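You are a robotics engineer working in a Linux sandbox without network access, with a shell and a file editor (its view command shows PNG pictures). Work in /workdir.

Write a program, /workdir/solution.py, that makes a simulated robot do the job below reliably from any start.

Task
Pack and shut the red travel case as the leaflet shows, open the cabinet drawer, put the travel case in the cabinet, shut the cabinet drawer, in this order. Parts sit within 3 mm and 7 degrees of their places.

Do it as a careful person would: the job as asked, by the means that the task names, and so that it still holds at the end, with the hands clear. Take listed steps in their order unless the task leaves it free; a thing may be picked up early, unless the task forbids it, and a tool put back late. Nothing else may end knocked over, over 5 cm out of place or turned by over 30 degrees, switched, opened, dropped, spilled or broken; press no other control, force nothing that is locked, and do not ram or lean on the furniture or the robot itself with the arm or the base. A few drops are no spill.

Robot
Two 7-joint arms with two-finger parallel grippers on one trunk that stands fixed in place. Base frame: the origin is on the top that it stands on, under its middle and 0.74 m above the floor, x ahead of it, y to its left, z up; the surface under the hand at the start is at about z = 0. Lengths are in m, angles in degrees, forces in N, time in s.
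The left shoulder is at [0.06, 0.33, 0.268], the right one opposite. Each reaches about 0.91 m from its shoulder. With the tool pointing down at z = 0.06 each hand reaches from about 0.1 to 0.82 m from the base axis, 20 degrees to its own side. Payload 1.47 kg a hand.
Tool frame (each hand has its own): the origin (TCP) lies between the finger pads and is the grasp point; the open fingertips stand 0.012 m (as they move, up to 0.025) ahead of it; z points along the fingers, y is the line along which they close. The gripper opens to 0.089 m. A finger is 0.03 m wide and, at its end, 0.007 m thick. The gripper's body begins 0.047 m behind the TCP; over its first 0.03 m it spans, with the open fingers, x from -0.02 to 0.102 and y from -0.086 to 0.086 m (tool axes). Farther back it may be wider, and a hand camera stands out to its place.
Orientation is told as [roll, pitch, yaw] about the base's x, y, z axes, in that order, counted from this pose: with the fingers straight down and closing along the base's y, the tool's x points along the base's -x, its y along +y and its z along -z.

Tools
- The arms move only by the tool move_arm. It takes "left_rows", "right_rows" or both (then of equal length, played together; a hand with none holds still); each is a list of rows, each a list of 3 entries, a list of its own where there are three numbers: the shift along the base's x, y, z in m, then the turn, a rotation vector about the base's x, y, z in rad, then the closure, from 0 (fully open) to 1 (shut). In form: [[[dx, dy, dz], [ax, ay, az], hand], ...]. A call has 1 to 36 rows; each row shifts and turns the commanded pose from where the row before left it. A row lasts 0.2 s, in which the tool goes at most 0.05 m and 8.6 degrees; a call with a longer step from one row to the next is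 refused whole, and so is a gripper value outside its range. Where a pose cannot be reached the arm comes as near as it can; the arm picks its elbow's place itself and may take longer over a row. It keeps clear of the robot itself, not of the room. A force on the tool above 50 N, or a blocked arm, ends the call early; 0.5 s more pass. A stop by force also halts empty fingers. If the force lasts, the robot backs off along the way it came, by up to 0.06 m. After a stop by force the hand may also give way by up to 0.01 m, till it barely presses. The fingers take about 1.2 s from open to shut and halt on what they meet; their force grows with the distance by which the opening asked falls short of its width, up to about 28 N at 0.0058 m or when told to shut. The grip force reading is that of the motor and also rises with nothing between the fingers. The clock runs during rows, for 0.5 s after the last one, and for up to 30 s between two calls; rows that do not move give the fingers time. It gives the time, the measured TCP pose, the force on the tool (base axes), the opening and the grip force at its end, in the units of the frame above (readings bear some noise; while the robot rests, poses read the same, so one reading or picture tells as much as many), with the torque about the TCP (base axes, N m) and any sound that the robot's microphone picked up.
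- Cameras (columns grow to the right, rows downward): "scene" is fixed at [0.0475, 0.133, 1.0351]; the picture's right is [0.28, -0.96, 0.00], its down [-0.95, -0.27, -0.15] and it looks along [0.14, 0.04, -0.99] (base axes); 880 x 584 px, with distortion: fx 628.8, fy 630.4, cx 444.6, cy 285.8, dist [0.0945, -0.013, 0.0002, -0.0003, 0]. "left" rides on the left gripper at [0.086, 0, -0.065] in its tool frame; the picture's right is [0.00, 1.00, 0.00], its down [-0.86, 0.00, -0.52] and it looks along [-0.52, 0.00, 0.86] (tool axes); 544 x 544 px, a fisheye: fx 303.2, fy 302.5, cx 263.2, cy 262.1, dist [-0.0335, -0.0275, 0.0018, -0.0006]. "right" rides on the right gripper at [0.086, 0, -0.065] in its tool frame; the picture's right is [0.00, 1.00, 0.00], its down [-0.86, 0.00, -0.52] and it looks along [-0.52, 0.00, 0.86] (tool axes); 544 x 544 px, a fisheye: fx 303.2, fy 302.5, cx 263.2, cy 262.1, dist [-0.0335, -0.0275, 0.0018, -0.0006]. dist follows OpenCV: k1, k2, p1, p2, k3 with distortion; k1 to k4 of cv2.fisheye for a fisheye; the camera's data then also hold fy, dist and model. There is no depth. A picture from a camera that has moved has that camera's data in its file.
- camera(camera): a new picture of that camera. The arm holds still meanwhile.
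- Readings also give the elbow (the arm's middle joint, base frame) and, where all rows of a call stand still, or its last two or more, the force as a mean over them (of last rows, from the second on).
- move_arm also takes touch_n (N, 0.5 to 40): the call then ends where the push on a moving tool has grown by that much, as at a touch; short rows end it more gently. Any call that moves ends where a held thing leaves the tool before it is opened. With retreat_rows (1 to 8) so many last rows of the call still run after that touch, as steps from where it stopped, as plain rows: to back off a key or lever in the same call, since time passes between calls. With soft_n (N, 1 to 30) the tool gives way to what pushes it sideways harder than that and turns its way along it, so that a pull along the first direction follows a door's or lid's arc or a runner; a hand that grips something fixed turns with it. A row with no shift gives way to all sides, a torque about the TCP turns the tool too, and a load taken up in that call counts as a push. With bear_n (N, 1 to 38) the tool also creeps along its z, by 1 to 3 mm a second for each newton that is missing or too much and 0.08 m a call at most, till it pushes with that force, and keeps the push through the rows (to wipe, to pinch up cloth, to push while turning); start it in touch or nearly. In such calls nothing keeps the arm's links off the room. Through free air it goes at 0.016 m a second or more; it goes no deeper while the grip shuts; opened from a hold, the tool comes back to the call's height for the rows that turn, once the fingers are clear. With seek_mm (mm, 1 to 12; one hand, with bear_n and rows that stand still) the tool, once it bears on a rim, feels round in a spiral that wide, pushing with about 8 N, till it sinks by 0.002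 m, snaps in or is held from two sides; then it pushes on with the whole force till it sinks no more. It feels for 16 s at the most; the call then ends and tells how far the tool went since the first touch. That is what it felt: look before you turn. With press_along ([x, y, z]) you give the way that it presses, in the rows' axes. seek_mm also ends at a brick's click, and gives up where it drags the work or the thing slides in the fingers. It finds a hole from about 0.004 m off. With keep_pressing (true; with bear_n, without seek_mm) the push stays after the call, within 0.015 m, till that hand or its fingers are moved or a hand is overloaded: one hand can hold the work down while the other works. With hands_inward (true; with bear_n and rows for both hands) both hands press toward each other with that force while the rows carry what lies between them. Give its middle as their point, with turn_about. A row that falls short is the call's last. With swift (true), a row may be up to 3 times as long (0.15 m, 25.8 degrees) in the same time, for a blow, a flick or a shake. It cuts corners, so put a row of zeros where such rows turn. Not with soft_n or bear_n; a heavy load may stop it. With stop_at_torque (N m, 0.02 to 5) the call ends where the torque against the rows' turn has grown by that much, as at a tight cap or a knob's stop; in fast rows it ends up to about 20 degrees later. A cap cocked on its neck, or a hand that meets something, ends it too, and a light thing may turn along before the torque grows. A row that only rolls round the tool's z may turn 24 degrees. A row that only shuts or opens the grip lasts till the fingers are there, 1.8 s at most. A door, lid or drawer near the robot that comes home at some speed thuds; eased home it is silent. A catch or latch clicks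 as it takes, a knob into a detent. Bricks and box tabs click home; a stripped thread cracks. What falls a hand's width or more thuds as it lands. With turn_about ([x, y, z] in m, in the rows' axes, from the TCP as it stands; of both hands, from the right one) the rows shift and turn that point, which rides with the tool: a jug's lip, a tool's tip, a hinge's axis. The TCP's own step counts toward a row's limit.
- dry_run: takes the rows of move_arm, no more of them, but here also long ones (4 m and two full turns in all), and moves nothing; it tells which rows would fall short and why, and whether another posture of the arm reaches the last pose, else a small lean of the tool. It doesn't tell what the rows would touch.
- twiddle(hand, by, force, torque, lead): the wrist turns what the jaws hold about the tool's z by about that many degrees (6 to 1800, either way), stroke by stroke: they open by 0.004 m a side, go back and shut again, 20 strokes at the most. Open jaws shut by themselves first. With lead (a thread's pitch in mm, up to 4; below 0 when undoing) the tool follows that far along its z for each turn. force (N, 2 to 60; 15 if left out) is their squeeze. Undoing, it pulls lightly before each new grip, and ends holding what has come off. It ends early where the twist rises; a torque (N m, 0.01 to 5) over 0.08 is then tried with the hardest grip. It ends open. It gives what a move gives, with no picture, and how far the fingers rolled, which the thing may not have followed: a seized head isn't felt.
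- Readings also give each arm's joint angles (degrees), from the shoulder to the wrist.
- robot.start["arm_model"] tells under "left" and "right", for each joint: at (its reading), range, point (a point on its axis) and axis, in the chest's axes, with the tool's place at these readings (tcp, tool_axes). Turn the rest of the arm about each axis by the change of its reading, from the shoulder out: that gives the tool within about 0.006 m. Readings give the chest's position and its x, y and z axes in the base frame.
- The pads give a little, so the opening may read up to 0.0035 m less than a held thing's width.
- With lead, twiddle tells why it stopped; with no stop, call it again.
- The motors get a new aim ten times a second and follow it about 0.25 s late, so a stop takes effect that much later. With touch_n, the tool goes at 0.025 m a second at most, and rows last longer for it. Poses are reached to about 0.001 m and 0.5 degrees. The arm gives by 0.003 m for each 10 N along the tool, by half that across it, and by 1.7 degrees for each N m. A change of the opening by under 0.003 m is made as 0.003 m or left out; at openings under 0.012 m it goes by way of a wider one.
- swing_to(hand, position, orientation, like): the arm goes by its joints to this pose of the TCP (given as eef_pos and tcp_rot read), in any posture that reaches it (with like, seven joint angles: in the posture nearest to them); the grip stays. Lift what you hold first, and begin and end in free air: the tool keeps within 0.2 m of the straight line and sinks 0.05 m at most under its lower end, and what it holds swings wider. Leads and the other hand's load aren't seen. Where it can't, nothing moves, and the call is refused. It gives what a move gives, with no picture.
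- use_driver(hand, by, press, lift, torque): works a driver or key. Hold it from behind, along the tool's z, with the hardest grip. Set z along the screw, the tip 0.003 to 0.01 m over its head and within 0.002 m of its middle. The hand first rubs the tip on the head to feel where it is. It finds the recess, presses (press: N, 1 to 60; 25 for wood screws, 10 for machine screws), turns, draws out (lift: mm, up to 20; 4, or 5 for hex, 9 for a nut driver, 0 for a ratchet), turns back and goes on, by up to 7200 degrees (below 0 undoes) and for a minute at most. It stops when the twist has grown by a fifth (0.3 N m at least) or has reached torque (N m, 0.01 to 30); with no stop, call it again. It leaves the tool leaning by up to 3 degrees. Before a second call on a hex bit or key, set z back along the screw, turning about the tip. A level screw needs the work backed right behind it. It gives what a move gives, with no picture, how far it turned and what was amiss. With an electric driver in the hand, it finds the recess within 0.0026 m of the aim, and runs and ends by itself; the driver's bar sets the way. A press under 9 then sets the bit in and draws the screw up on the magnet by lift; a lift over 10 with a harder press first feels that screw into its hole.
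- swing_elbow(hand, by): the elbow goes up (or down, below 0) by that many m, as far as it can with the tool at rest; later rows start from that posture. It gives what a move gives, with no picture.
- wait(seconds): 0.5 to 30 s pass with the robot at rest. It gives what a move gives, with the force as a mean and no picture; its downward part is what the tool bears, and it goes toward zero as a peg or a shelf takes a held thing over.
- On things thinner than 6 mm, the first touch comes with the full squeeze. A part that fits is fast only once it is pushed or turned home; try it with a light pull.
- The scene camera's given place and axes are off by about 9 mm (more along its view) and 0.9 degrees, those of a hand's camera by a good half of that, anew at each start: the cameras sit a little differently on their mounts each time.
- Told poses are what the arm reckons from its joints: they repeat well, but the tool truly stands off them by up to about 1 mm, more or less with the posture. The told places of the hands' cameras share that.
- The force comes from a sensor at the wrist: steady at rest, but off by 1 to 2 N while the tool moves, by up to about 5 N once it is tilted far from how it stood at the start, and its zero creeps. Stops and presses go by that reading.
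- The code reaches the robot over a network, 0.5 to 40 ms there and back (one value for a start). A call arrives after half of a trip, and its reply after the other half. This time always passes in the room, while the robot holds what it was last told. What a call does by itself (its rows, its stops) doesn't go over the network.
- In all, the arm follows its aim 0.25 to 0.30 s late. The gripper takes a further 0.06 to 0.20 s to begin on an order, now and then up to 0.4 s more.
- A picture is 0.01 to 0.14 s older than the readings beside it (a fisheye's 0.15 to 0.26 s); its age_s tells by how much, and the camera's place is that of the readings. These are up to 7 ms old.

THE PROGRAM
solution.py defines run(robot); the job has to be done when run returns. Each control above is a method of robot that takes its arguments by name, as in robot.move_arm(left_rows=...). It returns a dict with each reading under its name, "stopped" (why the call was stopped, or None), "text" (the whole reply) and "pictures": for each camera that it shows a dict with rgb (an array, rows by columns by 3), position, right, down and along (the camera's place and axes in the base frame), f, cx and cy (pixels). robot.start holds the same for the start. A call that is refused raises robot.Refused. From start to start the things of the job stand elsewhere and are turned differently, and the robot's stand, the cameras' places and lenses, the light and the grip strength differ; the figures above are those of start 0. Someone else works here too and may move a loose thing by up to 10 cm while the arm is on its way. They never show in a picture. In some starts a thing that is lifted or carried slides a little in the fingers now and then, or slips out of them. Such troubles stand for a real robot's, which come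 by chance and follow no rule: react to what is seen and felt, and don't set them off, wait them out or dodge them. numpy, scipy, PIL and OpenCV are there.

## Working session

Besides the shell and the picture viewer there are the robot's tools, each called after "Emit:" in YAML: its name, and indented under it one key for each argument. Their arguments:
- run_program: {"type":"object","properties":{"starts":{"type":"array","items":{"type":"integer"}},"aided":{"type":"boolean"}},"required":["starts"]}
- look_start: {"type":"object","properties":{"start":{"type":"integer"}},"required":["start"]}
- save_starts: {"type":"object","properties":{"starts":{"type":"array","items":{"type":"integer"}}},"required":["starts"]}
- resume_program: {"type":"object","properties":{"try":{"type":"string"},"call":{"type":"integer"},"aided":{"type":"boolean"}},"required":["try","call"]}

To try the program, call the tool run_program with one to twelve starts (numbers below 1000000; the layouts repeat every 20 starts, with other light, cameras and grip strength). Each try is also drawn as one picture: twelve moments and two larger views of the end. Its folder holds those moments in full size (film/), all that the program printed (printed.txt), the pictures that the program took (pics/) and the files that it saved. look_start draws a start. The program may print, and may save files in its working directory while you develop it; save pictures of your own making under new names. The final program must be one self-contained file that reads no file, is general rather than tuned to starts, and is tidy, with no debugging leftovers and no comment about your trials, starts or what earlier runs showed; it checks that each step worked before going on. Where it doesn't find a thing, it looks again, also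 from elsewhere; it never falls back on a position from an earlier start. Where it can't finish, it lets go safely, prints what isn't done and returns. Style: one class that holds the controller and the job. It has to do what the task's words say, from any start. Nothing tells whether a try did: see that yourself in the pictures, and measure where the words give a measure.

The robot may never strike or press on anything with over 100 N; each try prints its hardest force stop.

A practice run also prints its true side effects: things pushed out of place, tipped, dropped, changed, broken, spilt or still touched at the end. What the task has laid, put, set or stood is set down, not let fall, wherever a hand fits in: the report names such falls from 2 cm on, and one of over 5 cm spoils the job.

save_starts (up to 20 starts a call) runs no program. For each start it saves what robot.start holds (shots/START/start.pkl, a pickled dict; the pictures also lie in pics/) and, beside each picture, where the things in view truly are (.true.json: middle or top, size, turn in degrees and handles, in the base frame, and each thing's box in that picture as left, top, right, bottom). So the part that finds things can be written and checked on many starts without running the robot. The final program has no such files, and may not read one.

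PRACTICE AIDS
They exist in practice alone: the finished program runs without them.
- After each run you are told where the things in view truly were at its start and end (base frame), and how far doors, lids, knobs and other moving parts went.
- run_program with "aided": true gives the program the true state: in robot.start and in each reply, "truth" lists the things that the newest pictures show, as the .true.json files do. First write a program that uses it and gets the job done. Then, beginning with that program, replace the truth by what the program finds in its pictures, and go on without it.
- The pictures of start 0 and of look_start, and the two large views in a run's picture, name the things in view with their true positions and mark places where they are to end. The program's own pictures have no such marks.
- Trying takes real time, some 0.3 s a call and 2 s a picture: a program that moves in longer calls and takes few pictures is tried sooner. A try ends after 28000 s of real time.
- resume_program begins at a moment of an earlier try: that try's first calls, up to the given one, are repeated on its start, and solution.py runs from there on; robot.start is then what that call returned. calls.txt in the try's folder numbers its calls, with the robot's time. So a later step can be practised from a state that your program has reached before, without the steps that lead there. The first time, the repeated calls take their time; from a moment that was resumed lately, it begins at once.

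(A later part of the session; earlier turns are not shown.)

```bash
cd /workdir && cat dev/a_head.py dev/b_geo.py
```

```text
"""Pack the manicure set, shut its travel case and put the case away in the cabinet drawer.

Lengths are in mm and angles in degrees. A place is (x, y, yaw) on the table. A pose is
(x, y, z, yaw, pitch, roll) of a TCP: with all angles zero the fingers point down and the hand's
camera is on the side of the robot; a positive pitch raises the camera.
"""
from collections import namedtuple
from contextlib import contextmanager, suppress
from functools import partial
from itertools import product

import cv2
import numpy as np
from scipy.ndimage import gaussian_filter1d, map_coordinates
from scipy.optimize import least_squares
from scipy.spatial.transform import Rotation

Setback = RuntimeError

# ---------------------------------------------------------------------------------- the robot

SHOULDER = {'left': np.array([60., 330, 268]), 'right': np.array([60., -330, 268])}
OTHER = {'left': 'right', 'right': 'left'}
SIDE = {'left': 1, 'right': -1}
PARK = {'left': np.array([245., 680, 210, -118, 0, 0]), 'right': np.array([210., -610, 300, 118, 0, 0])}
LOOKOUTS = [('right', 300, -170), ('left', 300, 250), ('right', 330, -400), ('left', 330, 470),
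            ('right', 240, -60), ('left', 240, 100)]
COLUMNS = [(60, 330, 62), (60, -330, 62), (10, 0, 55)]  # x, y, radius
HAND_BALLS = np.array([[0, 0, 8, 17], [0, 42, -66, 30], [0, -42, -66, 30], [50, 0, -62, 24], [86, 0, -65, 21],
                       [0, 0, -120, 42], [0, 0, -180, 46], [0, 0, -247, 50]], float)  # x, y, z, radius
CAMERA = np.array([86., 0, -65])
SIGHT = np.array([-.309, 0, .951])  # the line of sight through the picture's free part
FULL_GAP = 88.8
FINGER = 7.  # thickness at the tip
PINCH = 20.5  # how far ahead of the TCP a tool is taken over from the other hand

# --------------------------------------------------------------------------------- the things

# The case's frame lies on the middle of its hinge, with y toward the lid. As the leaflet shows,
# each tool ends centred under the loop of its lane with its tip toward -x, the lid's tools first.
LOOP_X, LOOP_MOUTH = -22., -16.5
LID_FLOOR, BASE_FLOOR, RIM, HINGE, SHUT_HEIGHT = 6.7, 5., 13.4, 13.7, 27.5
HALF = 29.  # from the hinge to the middle of the shut case
RAIL_TOP = 18.
DRAWER_TRAVEL, DRAWER_FLOOR = 135., 23.5
BODY_PITCHES = (0, 12, 25)  # of a grip across the shut case

# lane: y in the case; berth: y on the rest; profile: (x, half width) from the tip to the rear;
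# grip and heel: x and height at which the fingertips hold and push the tool; feed: depth in the
# loop, first and last pitch and skew with which it is laid, so that the fingers clear the walls.
Tool = namedtuple('Tool', 'name lane floor berth length width height profile grip heel feed')
TOOLS = [
    Tool('cuticle pusher', 45.3, LID_FLOOR, -48, 80, 6, 4,
         [(-39.5, 1.2), (-34.5, 2.7), (-22.5, 1.2), (-16.5, 3), (24.5, 3), (27.5, 1.2), (34.5, 2), (40.5, .3)],
         (30, -.8), (24, 1.3), (19, -7, -2, -4.5)),
    Tool('ear pick', 28.8, LID_FLOOR, 48, 74, 5, 4,
         [(-37, .8), (-32, 2), (-29, .9), (-15, .9), (-9, 2.5), (36, 2.5), (37, 1.5)],
         (37.5, -1.8), (37, .5), (21, -7, -2.5, 0)),
    Tool('nail file', 12.3, LID_FLOOR, -16, 80, 9, 4,
         [(-40, .3), (-32, 3), (-25, 4), (-10, 4.4), (35, 4.6), (40, 2)],
         (41, -1), (39.5, .5), (20, -7.5, -2.5, 5)),
    Tool('fingernail clipper', -12.3, BASE_FLOOR, -80, 52, 10, 7,
         [(-26, 1.5), (-20, 3.2), (-10, 4.6), (0, 5), (26, 5)],
         (30, 2.7), (26, .8), (5, -10, -10, 0)),
    Tool('toenail clipper', -45.3, BASE_FLOOR, 16, 62, 12, 7,
         [(-31, 2), (-23, 4), (-12, 5.5), (0, 6), (31, 6)],
         (35, 2.7), (31, .8), (5, -8, -8, 0)),
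    Tool('tweezers', -28.8, BASE_FLOOR, 80, 78, 8, 5,
         [(-38, 1.8), (-29, 3.3), (-19, 4.1), (16, 4.1), (40, 1.3)],
         (22, -.6), (39, .5), (14, -6, -2, 0)),
]

# Boxes for keeping clear of things: half length along x, lowest y, highest y, top.
SOLIDS = {'case': [(70, -57, 57, 15)], 'shut case': [(70, -29, 29, 28)], 'rest': [(40, -100, 100, 25)],
          'cabinet': [(129, -94, 94, 92)], 'drawer': [(108, -89, 60, 63), (121, -89, -72, 77), (11, -118, -89, 55)]}


def rectangle(x0, x1, y0, y1):
    return np.array([[x0, y0], [x1, y0], [x1, y1], [x0, y1]], float)


def outline(corners, low, high, facing=1):
    """Stations (x, y, normal x, normal y, low z, high z) on the sides of a polygon."""
    stations = []
    for a, b in zip(corners, np.roll(corners, -1, 0)):
        length = np.linalg.norm(b - a)
        x, y = (b - a) / length
        stations += [[*(a + s * np.array([x, y])), facing * y, -facing * x, low, high]
                     for s in np.linspace(9, length - 9, 20 if length > 100 else 12)]
    return np.array(stations)


def leaflet_strip(up, columns, half, weight):
    """A level strip of the leaflet's leaning face, that far up from its lower edge."""
    y = .47 * up - 96.5
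    return Layer('pink', .88 * up, [rectangle(x - half, x + half, y - 5, y + 5) for x in columns], weight, 0)


# How things look from above: the cell of the finest search and layers of colour. A layer with a
# rim also asks that its colour ends at its polygons.
Layer = namedtuple('Layer', 'colour height polygons weight rim')
HALVES = [rectangle(-67.4, 67.4, 3.15, 54.2), rectangle(-67.4, 67.4, -54.2, -3.15)]
CABINET_TOP = rectangle(-126, 126, -91.5, 91.5)
PATTERNS = {
    'case': (1, [Layer('red', 11, HALVES, 1, 10), Layer('black', 10, [rectangle(-27, -17, -52, 52)], .3, 0)]),
    'shut case': (1, [Layer('red', 22, [rectangle(-69, 69, -27.5, 27.5)], 1, 10)]),
    'rest': (1, [Layer('brown', 6, [rectangle(-40, 40, -100, 100)], 1, 10),
                 Layer('blue', 22, [rectangle(-36, 36, 77, 83)], .3, 0)]),
    **dict.fromkeys(('cabinet', 'shut cabinet'), (2, [Layer('orange', 92, [CABINET_TOP], 1, 25)])),
    'drawer': (.5, [Layer('warm', 73, [rectangle(-110, 110, 0, 6)], 1, 0),
                    Layer('warm', 73, [rectangle(-110, 110, -6, 0)], -1, 0)]),
    'knob': (.5, [Layer('golden', 44, [rectangle(-11, 11, -6, 6)], 1, 4)]),
    'leaflet': (2, [leaflet_strip(up, (-133, 0, 133), 45, .25) for up in (48, 95, 172, 205)]
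                + [leaflet_strip(up, (0,), 200, -.3) for up in (8, 137)]
                + [leaflet_strip(up, (-200, -67, 67, 200), 8, -.3) for up in (72, 190)]),
}
PATTERNS.update({tool.name: (.4, [Layer('blue' if tool.name == 'tweezers' else 'light', .7 * tool.height, [
    np.array(tool.profile + [(x, -y) for x, y in tool.profile[::-1]], float)], 1, 2)]) for tool in TOOLS})

SPREADS = {'cabinet': 80, 'leaflet': 60}  # how far these may be turned from facing the robot

# Sharp edges for exact fits: the colour that ends at them, and their stations. A drawer that is
# nearly shut would pass for the cabinet's front edge, so the back edge serves then.
EDGES = {'case': ('green', np.vstack([outline(half, 11.7, RIM, -1) for half in HALVES])),
         'cabinet': ('orange', np.array([s for s in outline(CABINET_TOP, 86, 92) if s[1] < 30])),
         'shut cabinet': ('orange', np.array([s for s in outline(CABINET_TOP + [0, -1], 86, 92) if s[1] > -90]))}


# ----------------------------------------------------------------------------------- geometry

def at(place, x=0., y=0., z=0., yaw=0., pitch=0., roll=0.):
    """Poses given in the frame of a place, in the base frame. All arguments broadcast."""
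    place = np.asarray(place, float)
    cos, sin = np.cos(np.radians(place[..., 2])), np.sin(np.radians(place[..., 2]))
    return np.stack(np.broadcast_arrays(place[..., 0] + cos * x - sin * y, place[..., 1] + sin * x + cos * y,
                                        z, place[..., 2] + yaw, pitch, roll), -1)


def shifted(place, x=0., y=0., yaw=0.):
    return at(place, x, y, 0., yaw)[..., [0, 1, 3]]


def local(place, points):
    """x and y of points in the frame of a place."""
    cos, sin = np.cos(np.radians(place[..., 2])), np.sin(np.radians(place[..., 2]))
    x, y = points[..., 0] - place[..., 0], points[..., 1] - place[..., 1]
    return cos * x + sin * y, cos * y - sin * x


def axes(pose):
    turn = Rotation.from_euler('ZYX', pose[..., 3:].reshape(-1, 3), degrees=True)
    return (turn.as_matrix() * [-1, 1, -1]).reshape(pose.shape[:-1] + (3, 3))


def by(pose, point):
    """The pose that brings this point of the tool frame to where `pose` has the TCP."""
    return np.concatenate([pose[..., :3] - axes(pose) @ np.asarray(point, float), pose[..., 3:]], -1)


def raised(pose, height):
    return pose + np.multiply.outer(height, [0, 0, 1, 0, 0, 0])


def wrap(angle):
    return (angle + 180) % 360 - 180


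def remoteness(places, place):
    """How far places are from one, a degree counting as much as a millimetre."""
    return np.linalg.norm(places[..., :2] - place[:2], axis=-1) + abs(wrap(places[..., 2] - place[2]))


def ramp(value, zero, one):
    return np.clip((value - zero) / (one - zero), 0, 1)


def dot(a, b):
    return (a * b).sum(-1)


def unit(vector):
    return vector / (np.linalg.norm(vector, axis=-1, keepdims=True) + 1e-9)


def grid(*values):
    """All combinations of the values, one array for each argument."""
    return np.array(list(product(*values)), float).T


def fingertip(gap):
    """How far the fingertips stand ahead of the TCP."""
    return 25.2 - (gap - 18) ** 2 / 390


def footprint(name, place):
    """Points on the table around a thing."""
    half, y0, y1, _ = SOLIDS[name][0]
    x, y = grid(np.linspace(-half, half, 4), np.linspace(y0, y1, 4))
    return at(np.asarray(place)[..., None, :], x, y)[..., :3]


def distance(points, name, place):
    """From points to a thing; below zero inside it."""
    x, y = local(place, points)
    z = points[..., 2] + 0 * x
    if name == 'leaflet':
        return np.max([abs(x) - 210, z - 265, .47 * z - .88 * (y + 97)], 0)
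    sides = np.array([[abs(x) - half, np.maximum(y0 - y, y - y1), z - top] for half, y0, y1, top in SOLIDS[name]])
    return (np.linalg.norm(np.maximum(sides, 0), axis=1) + np.minimum(sides.max(1), 0)).min(0)


def clearance(points, things, columns=COLUMNS):
    """From points to the nearest of these things and the robot's columns."""
    shoulder = 15 * ramp(points[..., 2], 110, 150)
    return np.min([np.hypot(points[..., 0] - x, points[..., 1] - y) - radius - shoulder for x, y, radius in columns]
                  + [distance(points, name, place) for name, place in things.items()], 0)


def relief(case, rest):
    """What a dropped tool can come to lie on, as boxes (place, x0, x1, y0, y1, low, high)."""
    return ([(case, -70, 70, -57, 0, 0, BASE_FLOOR), (case, -70, 70, 0, 57, 0, LID_FLOOR)]
            + [(case, x - 2, x + 2, -56, 56, 0, RIM) for x in (-68.5, 68.5)]
            + [(case, -69, 69, y - half, y + half, 0, RIM) for y, half in ((-55.5, 2), (0, 3), (55.5, 2))]
            + [(rest, -40, 40, -100, 100, 0, 6)]
            + [(rest, x - 3, x + 3, -100, 100, 0, RAIL_TOP) for x in (-17.5, 17.5)])


def ground(points, boxes):
    """The height of what lies under points."""
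    heights = []
    for place, x0, x1, y0, y1, _, high in boxes:
        x, y = local(place, points)
        heights.append(high * ((x0 < x) & (x < x1) & (y0 < y) & (y < y1)))
    return np.max(heights, 0)


def settled(places, length, boxes):
    """The height of the middle and the rise per mm of rods (x, y, yaw, point of balance) that lie on boxes."""
    x, balance = np.linspace(2, length / 2, 11), places[:, 3:]
    before, behind = (ground(at(places[:, None], np.clip(balance + side * x, -length / 2, length / 2)), boxes)
                      for side in (-1, 1))
    rise = (behind[:, None] - before[..., None]) / (x + x[:, None])
    height = (before[..., None] + rise * x[:, None]).reshape(len(places), -1)
    rise = rise.reshape(height.shape)[np.arange(len(places)), height.argmax(1)]
    return height.max(1) - rise * balance[:, 0], rise


def hand_balls(pose, load=()):
    """Centres and radii of balls that cover a hand and the points that it holds (tool frame)."""
    balls = np.array([*HAND_BALLS, *([*point, 0] for point in load)])
    return pose[..., None, :3] + np.einsum('...ij,kj->...ki', axes(pose), balls[:, :3]), balls[:, 3]


def hand_clearance(pose, things, load=(), columns=()):
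    """From a hand to the nearest thing or column."""
    centres, radii = hand_balls(pose, load)
    return (clearance(centres, things, columns) - radii).min(-1)


def hands_apart(poses, other):
    (centres, radii), (others, _) = hand_balls(poses), hand_balls(other)
    return (np.linalg.norm(centres[..., None, :] - others, axis=-1) - radii[:, None] - radii).min((-1, -2))


def posture(hand, pose):
    """With the elbow up: the wrist from the shoulder, the wrist's bend, and the last joint's angle."""
    frame = axes(pose)
    ahead = frame[..., 2]
    flange = pose[..., :3] - 246.7 * ahead - SHOULDER[hand]
    forearm = flange * [1, 1, 0]
    for _ in range(5):
        outward = unit(forearm - dot(forearm, ahead)[..., None] * ahead)
        wrist = flange - 76 * outward
        span = np.linalg.norm(wrist, axis=-1, keepdims=True)
        rise = np.arcsin(unit(wrist)[..., 2:]) + np.arccos(np.clip((span ** 2 - 34786) / (595.4 * span), -1, 1))
        elbow = 297.7 * (np.cos(rise) * unit(wrist * [1, 1, 0]) + np.sin(rise) * [0, 0, 1])
        forearm = unit(wrist - elbow) - [0, 0, .2]
    bend = np.arccos(np.clip(dot(unit(forearm), ahead), -1, 1))
    twist = np.arctan2(-dot(outward, frame[..., 1]), dot(outward, frame[..., 0]))
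    return wrist, np.degrees(bend), np.degrees(twist)


def room(hand, pose, things, load=()):
    """The least margin of a pose to the arm's limits, to the rest of the robot and to things."""
    wrist, bend, twist = posture(hand, pose)
    span = np.linalg.norm(wrist, axis=-1)
    columns = COLUMNS + [(*SHOULDER[OTHER[hand]][:2], 77)]
    return np.min([span - 140, 635 - span, 2 * (bend - 10), 2 * (165 - bend), 2 * (172 - abs(twist)),
                   hand_clearance(pose, things, load, columns),
                   clearance(wrist + SHOULDER[hand], things, columns) - 52], 0)


def bearing(hand, points):
    return np.degrees(np.arctan2(points[..., 1] - SHOULDER[hand][1], points[..., 0] - SHOULDER[hand][0]))


def winding(hand, pose):
    """A pose's angles with the yaw told from the shoulder, on the branch that the last joint takes."""
    twist = posture(hand, pose)[2]
    return np.r_[twist + wrap(bearing(hand, pose) - pose[3] - 180 - twist), pose[4:]]


def routes(hand, start, goal):
    """Ways that rise from one pose, go level and sink to another, with their costs: dearer if they
    go higher or lower than the higher end, are bowed, or turn first or last instead of on the way."""
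    first, last = winding(hand, start), winding(hand, goal)
    way = goal[:2] - start[:2]
    steps = np.linspace(0, 1, int(max(np.linalg.norm(way) / 40, abs(last - first).max() / 7.5)) + 2)[:, None]
    timings = [(steps, steps, 0), (np.vstack([0 * steps, steps]), np.vstack([steps, 1 + 0 * steps]), 2),
               (np.vstack([steps, 1 + 0 * steps]), np.vstack([0 * steps, steps]), 2)]
    low, high = sorted((start[2], goal[2]))
    heights = np.r_[high + np.array([0, 15, 35, 70, 120, 190, 270]), np.arange(low, high - 30, 50)]
    for height, bow, (gone, turned, cost) in product(heights, (0, 100, -100), timings):
        points = start[:2] + gone * way + bow * np.sin(np.pi * gone) * unit(way[::-1] * [-1, 1])
        angles = first + turned * (last - first)
        angles[:, 0] = bearing(hand, points) - angles[:, 0] - 180
        up, down = (raised(end, np.arange(45, height - end[2], 45)) for end in (start, goal))
        yield (np.vstack([up, np.c_[points, np.full(len(points), height), angles], down[::-1]]),
               cost + abs(height - high) / 40 + abs(bow) / 30)
```

```bash
cd /workdir && cat dev/c_vis.py dev/d_plan.py
```

```text
# ------------------------------------------------------------------------------------- vision

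def colours(rgb):
    """How much each pixel has of the colours of the things, balanced on the grey table."""
    image = cv2.GaussianBlur(rgb.astype(np.float32), (0, 0), .7) + 1
    darkest, brightest = image.min(2), image.max(2)
    grey = (darkest > .62 * brightest) & (darkest > 60)
    red, green, blue = np.moveaxis(image / (np.median(image[grey], 0) if grey.any() else 150), 2, 0)
    warm, yellow = np.log(red / green), np.log(green / blue)
    brass = ramp(yellow, .6, .9) * ramp(warm, .55, .4)
    return {'green': green,
            'warm': ramp(warm, .1, .25),
            'red': ramp(warm, .3, .6) * ramp(yellow, .35, .15),
            'pink': ramp(warm, .08, .3) * ramp(yellow, .35, .15),
            'orange': ramp(warm, .3, .55) * ramp(yellow, .12, .35),
            'brass': brass,
            'golden': ramp(yellow - warm, .15, .4),
            'brown': ramp(warm + yellow, 0, .1) * ramp(warm, .6, .45) * ramp(green, .65, .5),
            'blue': ramp(yellow, -.15, -.35),
            'black': ramp(warm, .6, .3) * ramp(green, .55, .4),
            'lit': ramp(np.maximum(green, blue), .15, .3),
            'light': np.maximum(ramp(np.maximum(green, blue), .3, .55), brass)}


def make_view(picture, pose, gap, mount):
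    """A hand's picture with its colours and the part of it that the gripper leaves free."""
    frame = Rotation.from_matrix([picture['right'], picture['down'], picture['along']]).as_matrix()
    view = {**picture, **colours(picture['rgb']), 'origin': 1000 * np.array(picture['position']),
            'frame': frame, 'mount': mount}
    rows, columns = np.indices(picture['rgb'].shape[:2])
    view['seen'] = np.float32((np.hypot(columns - picture['cx'], rows - picture['cy']) < 295) & (rows < 440))
    tip, inner = fingertip(gap) + 3, gap / 2 - 2 if gap > 15 else -2  # a narrow gap lies in deep shade
    section = [(inner, tip), (inner + 13, tip), (inner + 22, tip - 35), (85, -47), (inner, -47)]
    for side in (1, -1):
        finger = [[x, side * y, z] for x in (-17, 17) for y, z in section]
        view['seen'] *= 1 - covered(view, pose[:3] + finger @ axes(pose).T)
    return view


def covered(view, corners):
    """The pixels that a body with these corners covers."""
    return cv2.fillConvexPoly(0 * view['seen'], cv2.convexHull(np.int32(project(view, corners))), 1)


def masked(view, keep):
    return {**view, 'seen': view['seen'] * keep}


def on_red(view):
    """A view in which whatever is neither the case's lining nor dark counts as a tool's colour."""
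    return {**view, **dict.fromkeys(('light', 'blue'), view['lit'] * (1 - view['red']))}


def project(view, points):
    """Fisheye pixels of points; the view's mount corrects the camera's told place and axes."""
    turn = Rotation.from_rotvec(np.radians(view['mount'][3:])).as_matrix()
    x, y, z = np.moveaxis(((points - view['origin']) @ view['frame'].T - view['mount'][:3]) @ turn, -1, 0)
    radius = np.hypot(x, y) + 1e-9
    angle = np.minimum(np.arctan2(radius, z), 1.3)
    scale = angle * np.polyval([*view['dist'][::-1], 1], angle ** 2) / radius
    return np.stack([view['f'] * x * scale + view['cx'], view['fy'] * y * scale + view['cy']], -1)


def top_view(views, colour, points):
    """The mean colour at a grid of points, and which of them any view shows."""
    total = count = 0
    for view in views:
        pixels = project(view, points).astype(np.float32)
        seen = cv2.remap(view['seen'], pixels, None, cv2.INTER_LINEAR)
        total = total + seen * cv2.remap(view[colour].astype(np.float32), pixels, None, cv2.INTER_LINEAR)
        count = count + seen
    return total / np.maximum(count, 1), np.minimum(count, 1)


def stencils(polygons, rim, cell, radius):
    """Weights over the inside of polygons and over a rim round them."""
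    inside = np.zeros((8 * radius + 4,) * 2, np.uint8)
    cv2.fillPoly(inside, [np.int32(np.round(16 * (4 * (p / cell + radius) + 1.5))) for p in polygons], 1, shift=4)
    near = cv2.distanceTransform(1 - inside, cv2.DIST_L2, 5) <= 4 * rim / cell
    masks = [cv2.resize(np.float32(mask), None, fx=.25, fy=.25, interpolation=cv2.INTER_AREA)
             for mask in (inside, near & (inside == 0))]
    return [mask / max(mask.sum(), 1) for mask in masks]


def search(views, layers, centre, reach, yaws, cell, base):
    """The place on a grid round a centre at which the layers of a pattern fit best, and its score."""
    radius = int(max(np.linalg.norm(np.vstack(layer.polygons), axis=1).max() + layer.rim
                     for layer in layers) / cell) + 2
    far_x, far_y = np.broadcast_to(np.int32(np.divide(reach, cell)), 2)
    y, x = cell * np.mgrid[-far_y - radius:far_y + radius + 1, -far_x - radius:far_x + radius + 1]
    parts = []
    for colour, height, polygons, weight, rim in layers:
        image, seen = top_view(views, colour, at(centre, x, y, base + height)[..., :3])
        if colour == 'light':  # a light tool can't be told from the bare table behind it
            telling = 1 - cv2.morphologyEx(image, cv2.MORPH_OPEN, np.ones((int(8 / cell) * 2 + 1,) * 2))
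            image, seen = image * telling, seen * telling
        inside, around = stencils(polygons, rim, cell, radius)
        if rim:
            parts += [(2 * image - seen, weight * inside), (image, -weight * around)]
        else:
            parts += [(image, weight * inside)]
    scores = []
    for yaw in yaws:
        turn = cv2.getRotationMatrix2D((radius, radius), -float(yaw), 1)
        scores.append(sum(cv2.matchTemplate(image, cv2.warpAffine(weights, turn, weights.shape), cv2.TM_CCORR)
                          for image, weights in parts))
    k, row, column = np.unravel_index(np.argmax(scores), np.shape(scores))
    return shifted(centre, cell * (column - far_x), cell * (row - far_y), yaws[k]), scores[k][row, column]


def match(views, name, centre, reach, spread, base=0.):
    """Where a thing is within a reach and a spread of yaw from a place, and how well it fits (up to 1)."""
    cell, layers = PATTERNS[name]
    place, _ = search(views, layers, centre, reach, np.arange(-spread, spread + 1, 5), 4 * cell, base)
    for _ in range(2):
        rough = place
        place, score = search(views, layers, rough, 6 * cell, np.arange(-5, 5.1, .5) if spread else [0], cell, base)
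        if abs(np.array(local(rough, place))).max() < 5.5 * cell:
            break
    return place, score


def silhouette(view, stations, place):
    """Pixels and pixel normals of a thing's outline as the camera sees it."""
    x, y, nx, ny, low, high = stations.T
    foot, top, along, outside = project(view, np.array([
        at(place, x, y, low), at(place, x, y, high), at(place, x - ny, y + nx, high),
        at(place, x + nx, y + ny, high)])[..., :3])
    normals = unit((along - top)[:, ::-1] * [-1, 1])
    normals *= np.sign(dot(outside - top, normals))[:, None]
    return np.where((dot(foot - top, normals) > 0)[:, None], foot, top), normals


def trace(view, name, place, span):
    """The edges that a view shows within a span of pixels from a thing's outline."""
    colour, stations = EDGES[name]
    pixels, normals = silhouette(view, stations, place)
    offsets = np.arange(-span, span + .1, .25)
    lines = (pixels[:, None] + offsets[:, None] * normals[:, None]).T[::-1]
    fall = -4 * gaussian_filter1d(map_coordinates(view[colour], lines, order=1), 2, axis=0, order=1)
    best = fall.argmax(0)
    clear = (map_coordinates(view['seen'], lines, order=1).min(0) > .9) & (fall.max(0) > .05)
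    clear &= (best > 0) & (best < len(offsets) - 1)
    return stations[clear], (pixels + offsets[best, None] * normals)[clear], normals[clear]


def solve(views, traces, place, mount, freedom, scale):
    """The place and, as far as it is free, the camera's mount that fit traced edges; and the misfit."""
    def misfits(values):
        trial = mount + freedom * values[3:] * [5, 5, 5, .5, .5, .5]
        return np.concatenate([dot(silhouette({**view, 'mount': trial}, stations, place + values[:3])[0] - marks,
                                   normals) for view, (stations, marks, normals) in zip(views, traces)]
                              + [values * np.r_[.01, .01, .01, np.full(6, .3)]])

    result = least_squares(misfits, np.zeros(9), loss='cauchy', f_scale=scale, max_nfev=10 * len(views))
    return (place + result.x[:3], mount + freedom * result.x[3:] * [5, 5, 5, .5, .5, .5],
            np.median(abs(result.fun)))


def fit(view, name, place, freedom=0):
    """Refine a place on a thing's edges. Gives it with the traced edges, or None if they don't fit."""
    mount = view['mount']
    for span in (12, 6, 3, 2):
        edges = trace({**view, 'mount': mount}, name, place, span)
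        if len(edges[0]) < 20:
            return None
        place, mount, misfit = solve([view], [edges], place, mount, freedom, max(.5, span / 5))
    return (place, edges) if misfit < .8 else None


def portrait(view, tool, places):
    """The shades on a tool that lies on the rest, and how far its blue reaches if it is blue."""
    x, y = grid(np.arange(-tool.length / 2 - 2, tool.length / 2 + 6, .5), np.linspace(-.6, .6, 5))
    points = at(places[..., None, :], x, y * np.interp(x, *np.array(tool.profile).T), RAIL_TOP + 2)
    pixels = project(view, points[..., :3]).T[::-1]
    green, blue = (map_coordinates(view[colour], pixels, order=1).T for colour in ('green', 'blue'))
    return np.stack([np.log(green) * (abs(x) < tool.length / 2 - 3), blue], -1)


def unlikeness(view, tool, place, first):
    """How much a tool differs from its first portrait, at the best small shift from a place."""
    places = shifted(place, *grid(np.arange(-3, 3.1, .25), np.arange(-.8, .9, .2), np.arange(-1, 1.1, .5)))
    return np.sqrt(((portrait(view, tool, places) - first) ** 2).sum(-1).mean(-1)).min()


def over_loop(view, case, tool):
    """Whether a tool lies on top of its dark loop instead of under it."""
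    x, y = np.meshgrid(LOOP_X + np.arange(-2.5, 3), tool.lane + np.arange(-1, 2))
    return top_view([view], 'light', at(case, x, y, tool.floor + tool.height)[..., :3])[0].mean() > .45


def hidden(view, place, x0, x1, y0, y1, low, high):
    """The pixels that a box covers."""
    corners, mask = rectangle(x0, x1, y0, y1), 0 * view['seen']
    x, y = np.linspace(corners, np.roll(corners, -1, 0), 12).T.reshape(2, -1)
    for z in np.linspace(low, high, 4):
        cv2.fillPoly(mask, [np.int32(project(view, at(place, x, y, z)[:, :3]).round())], 1)
    return mask


def oddities(view, case, rest, known):
    """A view in which 'light' is whatever belongs neither to the table, the case or the rest, nor
    to the known boxes. On the bare table, steel shows only by its edges."""
    board, inner = (hidden(view, rest, -x, x, -60 - x, 60 + x, 0, 6) for x in (43, 37))
    shell = hidden(view, case, -72, 72, -60, 60, 0, RIM)
    lining = sum(hidden(view, case, -65, 65, 5.5 * side, 52 * side, RIM, RIM) for side in (1, -1))
    free = view['seen'] * (1 - np.max([hidden(view, *box) for box in known], 0))
    table = free * (1 - board) * (1 - shell)
    image = np.log(view['rgb'] + 8.)
    detail = abs(cv2.GaussianBlur(image, (0, 0), 1.2) - cv2.GaussianBlur(image, (0, 0), 2.5)).max(2)
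    grain = np.median(detail[table > 0])
    edges = np.float32(cv2.erode(table, np.ones((5, 5))) * ramp(detail, 2 * grain + .002, 3 * grain + .01))
    disc = partial(cv2.getStructuringElement, cv2.MORPH_ELLIPSE)
    light = table * cv2.erode(cv2.dilate(edges, disc((15, 15))), disc((21, 21)))
    light += inner * np.maximum(view['brass'], view['light'] * (1 - view['brown'])) + lining * (1 - view['red'])
    return {**view, 'seen': free * np.minimum(table + inner + lining, 1), 'light': light}


def find_stray(views, tool, centre, reach, boxes, things):
    """The best fit of a tool to the oddities round a place, as (x, y, yaw, z, rise), and its score."""
    across, heights = np.arange(-reach - 45, reach + 46), np.arange(2, 33, 2)
    points = np.stack(np.meshgrid(centre[0] + across, centre[1] + across, heights, indexing='ij'), -1)
    evidence = 0
    for view in views:
        odd, seen = top_view([view], 'light', points.reshape(len(across), -1, 3))
        evidence += (odd - .3 * seen).reshape(points.shape[:3]) / len(views)
    evidence[clearance(points[..., 0, :], things) < 30] = -1
    x = np.linspace(-.47, .47, 16) * tool.length
    half, ends = np.interp(x, *np.array(tool.profile).T), tool.length / 2 + np.array([4, 8])
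    inside = np.r_[x, x], np.r_[half, -half] / 2
    outside = np.r_[x, x, ends, ends, -ends, -ends], np.r_[half + 3, -half - 3, np.zeros(8)]

    def evidence_at(lies, x, y):
        samples = at(lies[:, None], x / np.hypot(1, lies[:, 4:]), y, lies[:, 3:4] + x * lies[:, 4:] + tool.height / 2)
        return map_coordinates(evidence, ((samples[..., :3] - points[0, 0, 0]) / [1, 1, 2]).T, order=1, mode='nearest')

    chance = np.random.default_rng(0)
    odds = np.maximum(evidence.ravel(), 1e-3) ** 2
    places = np.c_[chance.choice(points.reshape(-1, 3), 20000, p=odds / odds.sum())[:, :2],
                   chance.uniform([centre[2] - 90, -10], [centre[2] + 90, 10], (20000, 2))]
    for spread in np.geomspace(4, .4, 7):
        lies = np.c_[places[:, :3], *settled(places, tool.length, boxes)]
        scores = evidence_at(lies, *inside).mean(0) - evidence_at(lies, *outside).clip(0).mean(0)
        best = places[np.argsort(-scores)[:100]]
        places = np.vstack([best, best.repeat(30, 0) + chance.normal(0, spread, (3000, 4))])
        places[:, 3] = np.clip(places[:, 3], -10, 10)
    return lies[scores.argmax()], scores.max()


# ----------------------------------------------------------------- where the hands have to go

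def sighting(point, span, yaw, pitch):
    """Poses from which the camera sees a point at that distance."""
    return by(at([*point[:2], 0], 0, 0, point[2], yaw, pitch), CAMERA + span * SIGHT)


def hinge_grip(case, x, flip):
    return at(case, x, 0, 34, flip)


def rest_grip(rest, end, flip):
    """Across the ends of the rails."""
    return at(rest, 0, 103 * end, 32, 90 + flip)


def withdrawal(pose, way):
    """From a grip back along the fingers, then up."""
    back = by(pose, [0, 0, way])
    return [back, raised(back, 35)]


def stray_grips(tool, lie, boxes):
    """Grips across a tool that lies anywhere, as (pose, x on the tool, gap, how far above the tool's
    underside the fingertips have to stay for what lies beside it)."""
    for x, gap, lean in product(np.linspace(-.3, .4, 8) * tool.length, tool.width + np.array([14, 7]), (0, 15, -15)):
        along, across = grid(np.linspace(-16, 16, 17), np.linspace(-1, 1, 17) * (gap / 2 + FINGER + 1))
        slope, under = -np.tan(np.radians(lean)), lie[3] + x * lie[4]
        z = max((ground(at(lie, x + along, across), boxes) - along * slope).max(), under - 3)
        above = z - under - 8 * abs(lie[4] - slope)
        for flip, pitch in ((0, lean), (180, -lean)):
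            yield by(at(lie, x, 0, z, flip, pitch), [0, 0, fingertip(gap)]), x, gap, above


def spindle(hold, point):
    """For the other hand to take a held tool end on at a point of the holding hand's frame: a pose
    in front of the tool, the grip, and the grip after a quarter turn about the tool's length."""
    end_on = by(hold, np.negative(point)) - [0, 0, 0, 0, 90, 0]
    turn = Rotation.from_euler('ZYX', end_on[3:], degrees=True) * Rotation.from_euler('z', -90, degrees=True)
    poses = end_on, end_on, np.r_[end_on[:3], turn.as_euler('ZYX', degrees=True)]
    return np.array([by(pose, [0, 0, fingertip(0) + way]) for pose, way in zip(poses, (70, 0, 0))])


def holder(case, x, z):
    """With the fingertips over the case's front end, leaning away from it."""
    return by(at(case, x, 0, z, 0, -25), [0, 0, fingertip(58)])


def lid_grip(case, lifted, side):
    """With a corner of the fingertips on the lid's end wall, when the lid is lifted by that angle."""
    cos, sin = np.cos(np.radians(lifted)), np.sin(np.radians(lifted))
    pitch = side * (46 + 8 * side - lifted)
    return by(at(case, 68.7, 36 * cos + 5.2 * sin, HINGE + 36 * sin - 5.2 * cos, 90 * side, pitch),
              [-15 * side, 0, 25.2])


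def lid_arcs(case, step):
    """For either way round of the hand: a nearly upright pose over the lid, a leaning one, the grips
    that raise the lid, and two poses that leave it."""
    arcs = [[lid_grip(case, lifted, side) for lifted in range(0, 103, step)] for side in (1, -1)]
    return np.array([[raised(grips[0], 80) * [1, 1, 1, 1, .3, 1], raised(grips[0], 40), *grips,
                      *withdrawal(grips[-1], 18)] for grips in arcs])


def astride(case, ajar, flip):
    """The pose and gap with a finger on either side of the edge of a lid that is ajar by that angle."""
    cos, sin = np.cos(np.radians(ajar)), np.sin(np.radians(ajar))
    gap = (10 * cos + HINGE) / sin + 4
    return at(case, 35, gap / 2 - 57 * cos - 1, HINGE + 57 * sin - 10 + fingertip(gap), flip), gap


def body_grip(shut, base, flip, pitch):
    """Across the shut case, down over the walls of its lower half."""
    return by(at(shut, 0, 0, base + 8.5, flip, pitch), [0, 0, fingertip(56)])


def drawer_grips():
    """Grips in the drawer's frame, as (pose, gap before, width, least opening of the drawer)."""
    knob = [(by(at([0, 0, 0], 0, -118, 44, 90 * side, -side * lean, roll), [0, 0, 12]), 45, 22, 0)
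            for side, lean, roll in product((1, -1), (10, 25), (0, 20, -20, 35, -35))]
    panel = [(by(at([0, 0, 0], x, -83.5, 64, flip, pitch), [0, 0, 25]), 30, 12, 50)
             for x, flip, pitch in product((0, 70, -70), (0, 180), (0, 25))]
    return knob + panel


def packing_room(case, things):
    """The least margin of both hands' work at the open case."""
    work = [('left', holder(case, -72, 13)), ('right', at(case, 41, 0, 75))]
    work += [('right', at(case, x, y, 32, yaw)) for y in (-40, 40) for x, yaw in ((45, 0), (55, -90), (12, -90))]
    return np.min([room(hand, pose, things) for hand, pose in work]
                  + [clearance(footprint('case', case), things).min(-1)], 0)


def arc_room(hand, arcs, things):
    """The margin along a lid's arcs, in which the wrist must not get in front of the other arm."""
    wrists = posture(hand, arcs)[0] + SHOULDER[hand]
    return np.minimum(room(hand, arcs, things), (wrists[..., 0] + SIDE[hand] * wrists[..., 1]) / 2).min(1)


def lid_room(hand, case, things):
    """The margin of a hand that raises and lowers the lid."""
    lowering = [room(hand, astride(case, 30, flip)[0], things) for flip in (0, 180)]
    return np.minimum(arc_room(hand, lid_arcs(case, 17), things).max(0), np.max(lowering, 0))


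def drawer_strokes(cabinet, out, goal, things):
    """Ways to slide the drawer toward a goal as (hand, poses, gap, width, how far out at the end),
    first those that get farthest and have most room."""
    stops, strokes = np.linspace(out, goal, 12), []
    for hand, (grip, gap, width, least) in product(SIDE, drawer_grips()):
        poses = at(shifted(cabinet, 0, -stops), *grip)
        margins = np.minimum(room(hand, poses, things), room(hand, withdrawal(poses, 45)[1], things))
        margins = np.minimum.accumulate(np.minimum(margins, np.where(stops < least, -1, 30)))
        most = (margins > 0).sum()
        for count in range(most, 1, -3):
            worth = count + margins[count - 1] / 20 - abs(grip[5]) / 100
            strokes.append((-worth, (hand, poses[:count], gap, width, stops[count - 1])))
    return [stroke for _, stroke in sorted(strokes, key=lambda entry: entry[0])]


def drawer_limit(cabinet):
    """How far the drawer could come out before it meets the foot of a column of the robot."""
    stops = np.arange(2 * DRAWER_TRAVEL)
    free = np.min([distance(np.array([x, y, 0]), 'drawer', shifted(cabinet, 0, -stops)) - radius
                   for x, y, radius in COLUMNS], 0)
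    return np.cumprod(free > 16).sum()


def berth_in_drawer(cabinet, out):
    """The place for the shut case at which a hand fits between the drawer's front and the cabinet."""
    return shifted(cabinet, 0, -163 + (DRAWER_TRAVEL - out) / 2)


def body_room(hand, shut, base, things):
    """The margin of the best grip across the shut case."""
    return np.max([room(hand, body_grip(shut, base, flip, pitch), things)
                   for flip, pitch in product((0, 180), BODY_PITCHES)], 0)


def picking_room(rest, things):
    return np.min([room('right', at(rest, 35, y, z), things) for y in (-80, 0, 80) for z in (43, 90)], 0)


def sweep(start, goal):
    """Places along a straight slide, in the last but one axis."""
    return start + np.linspace(0, 1, 7)[:, None] * (goal - start)[..., None, :]


def spots(yaws):
    return grid(range(150, 451, 20), range(-260, 261, 20), yaws).T
```

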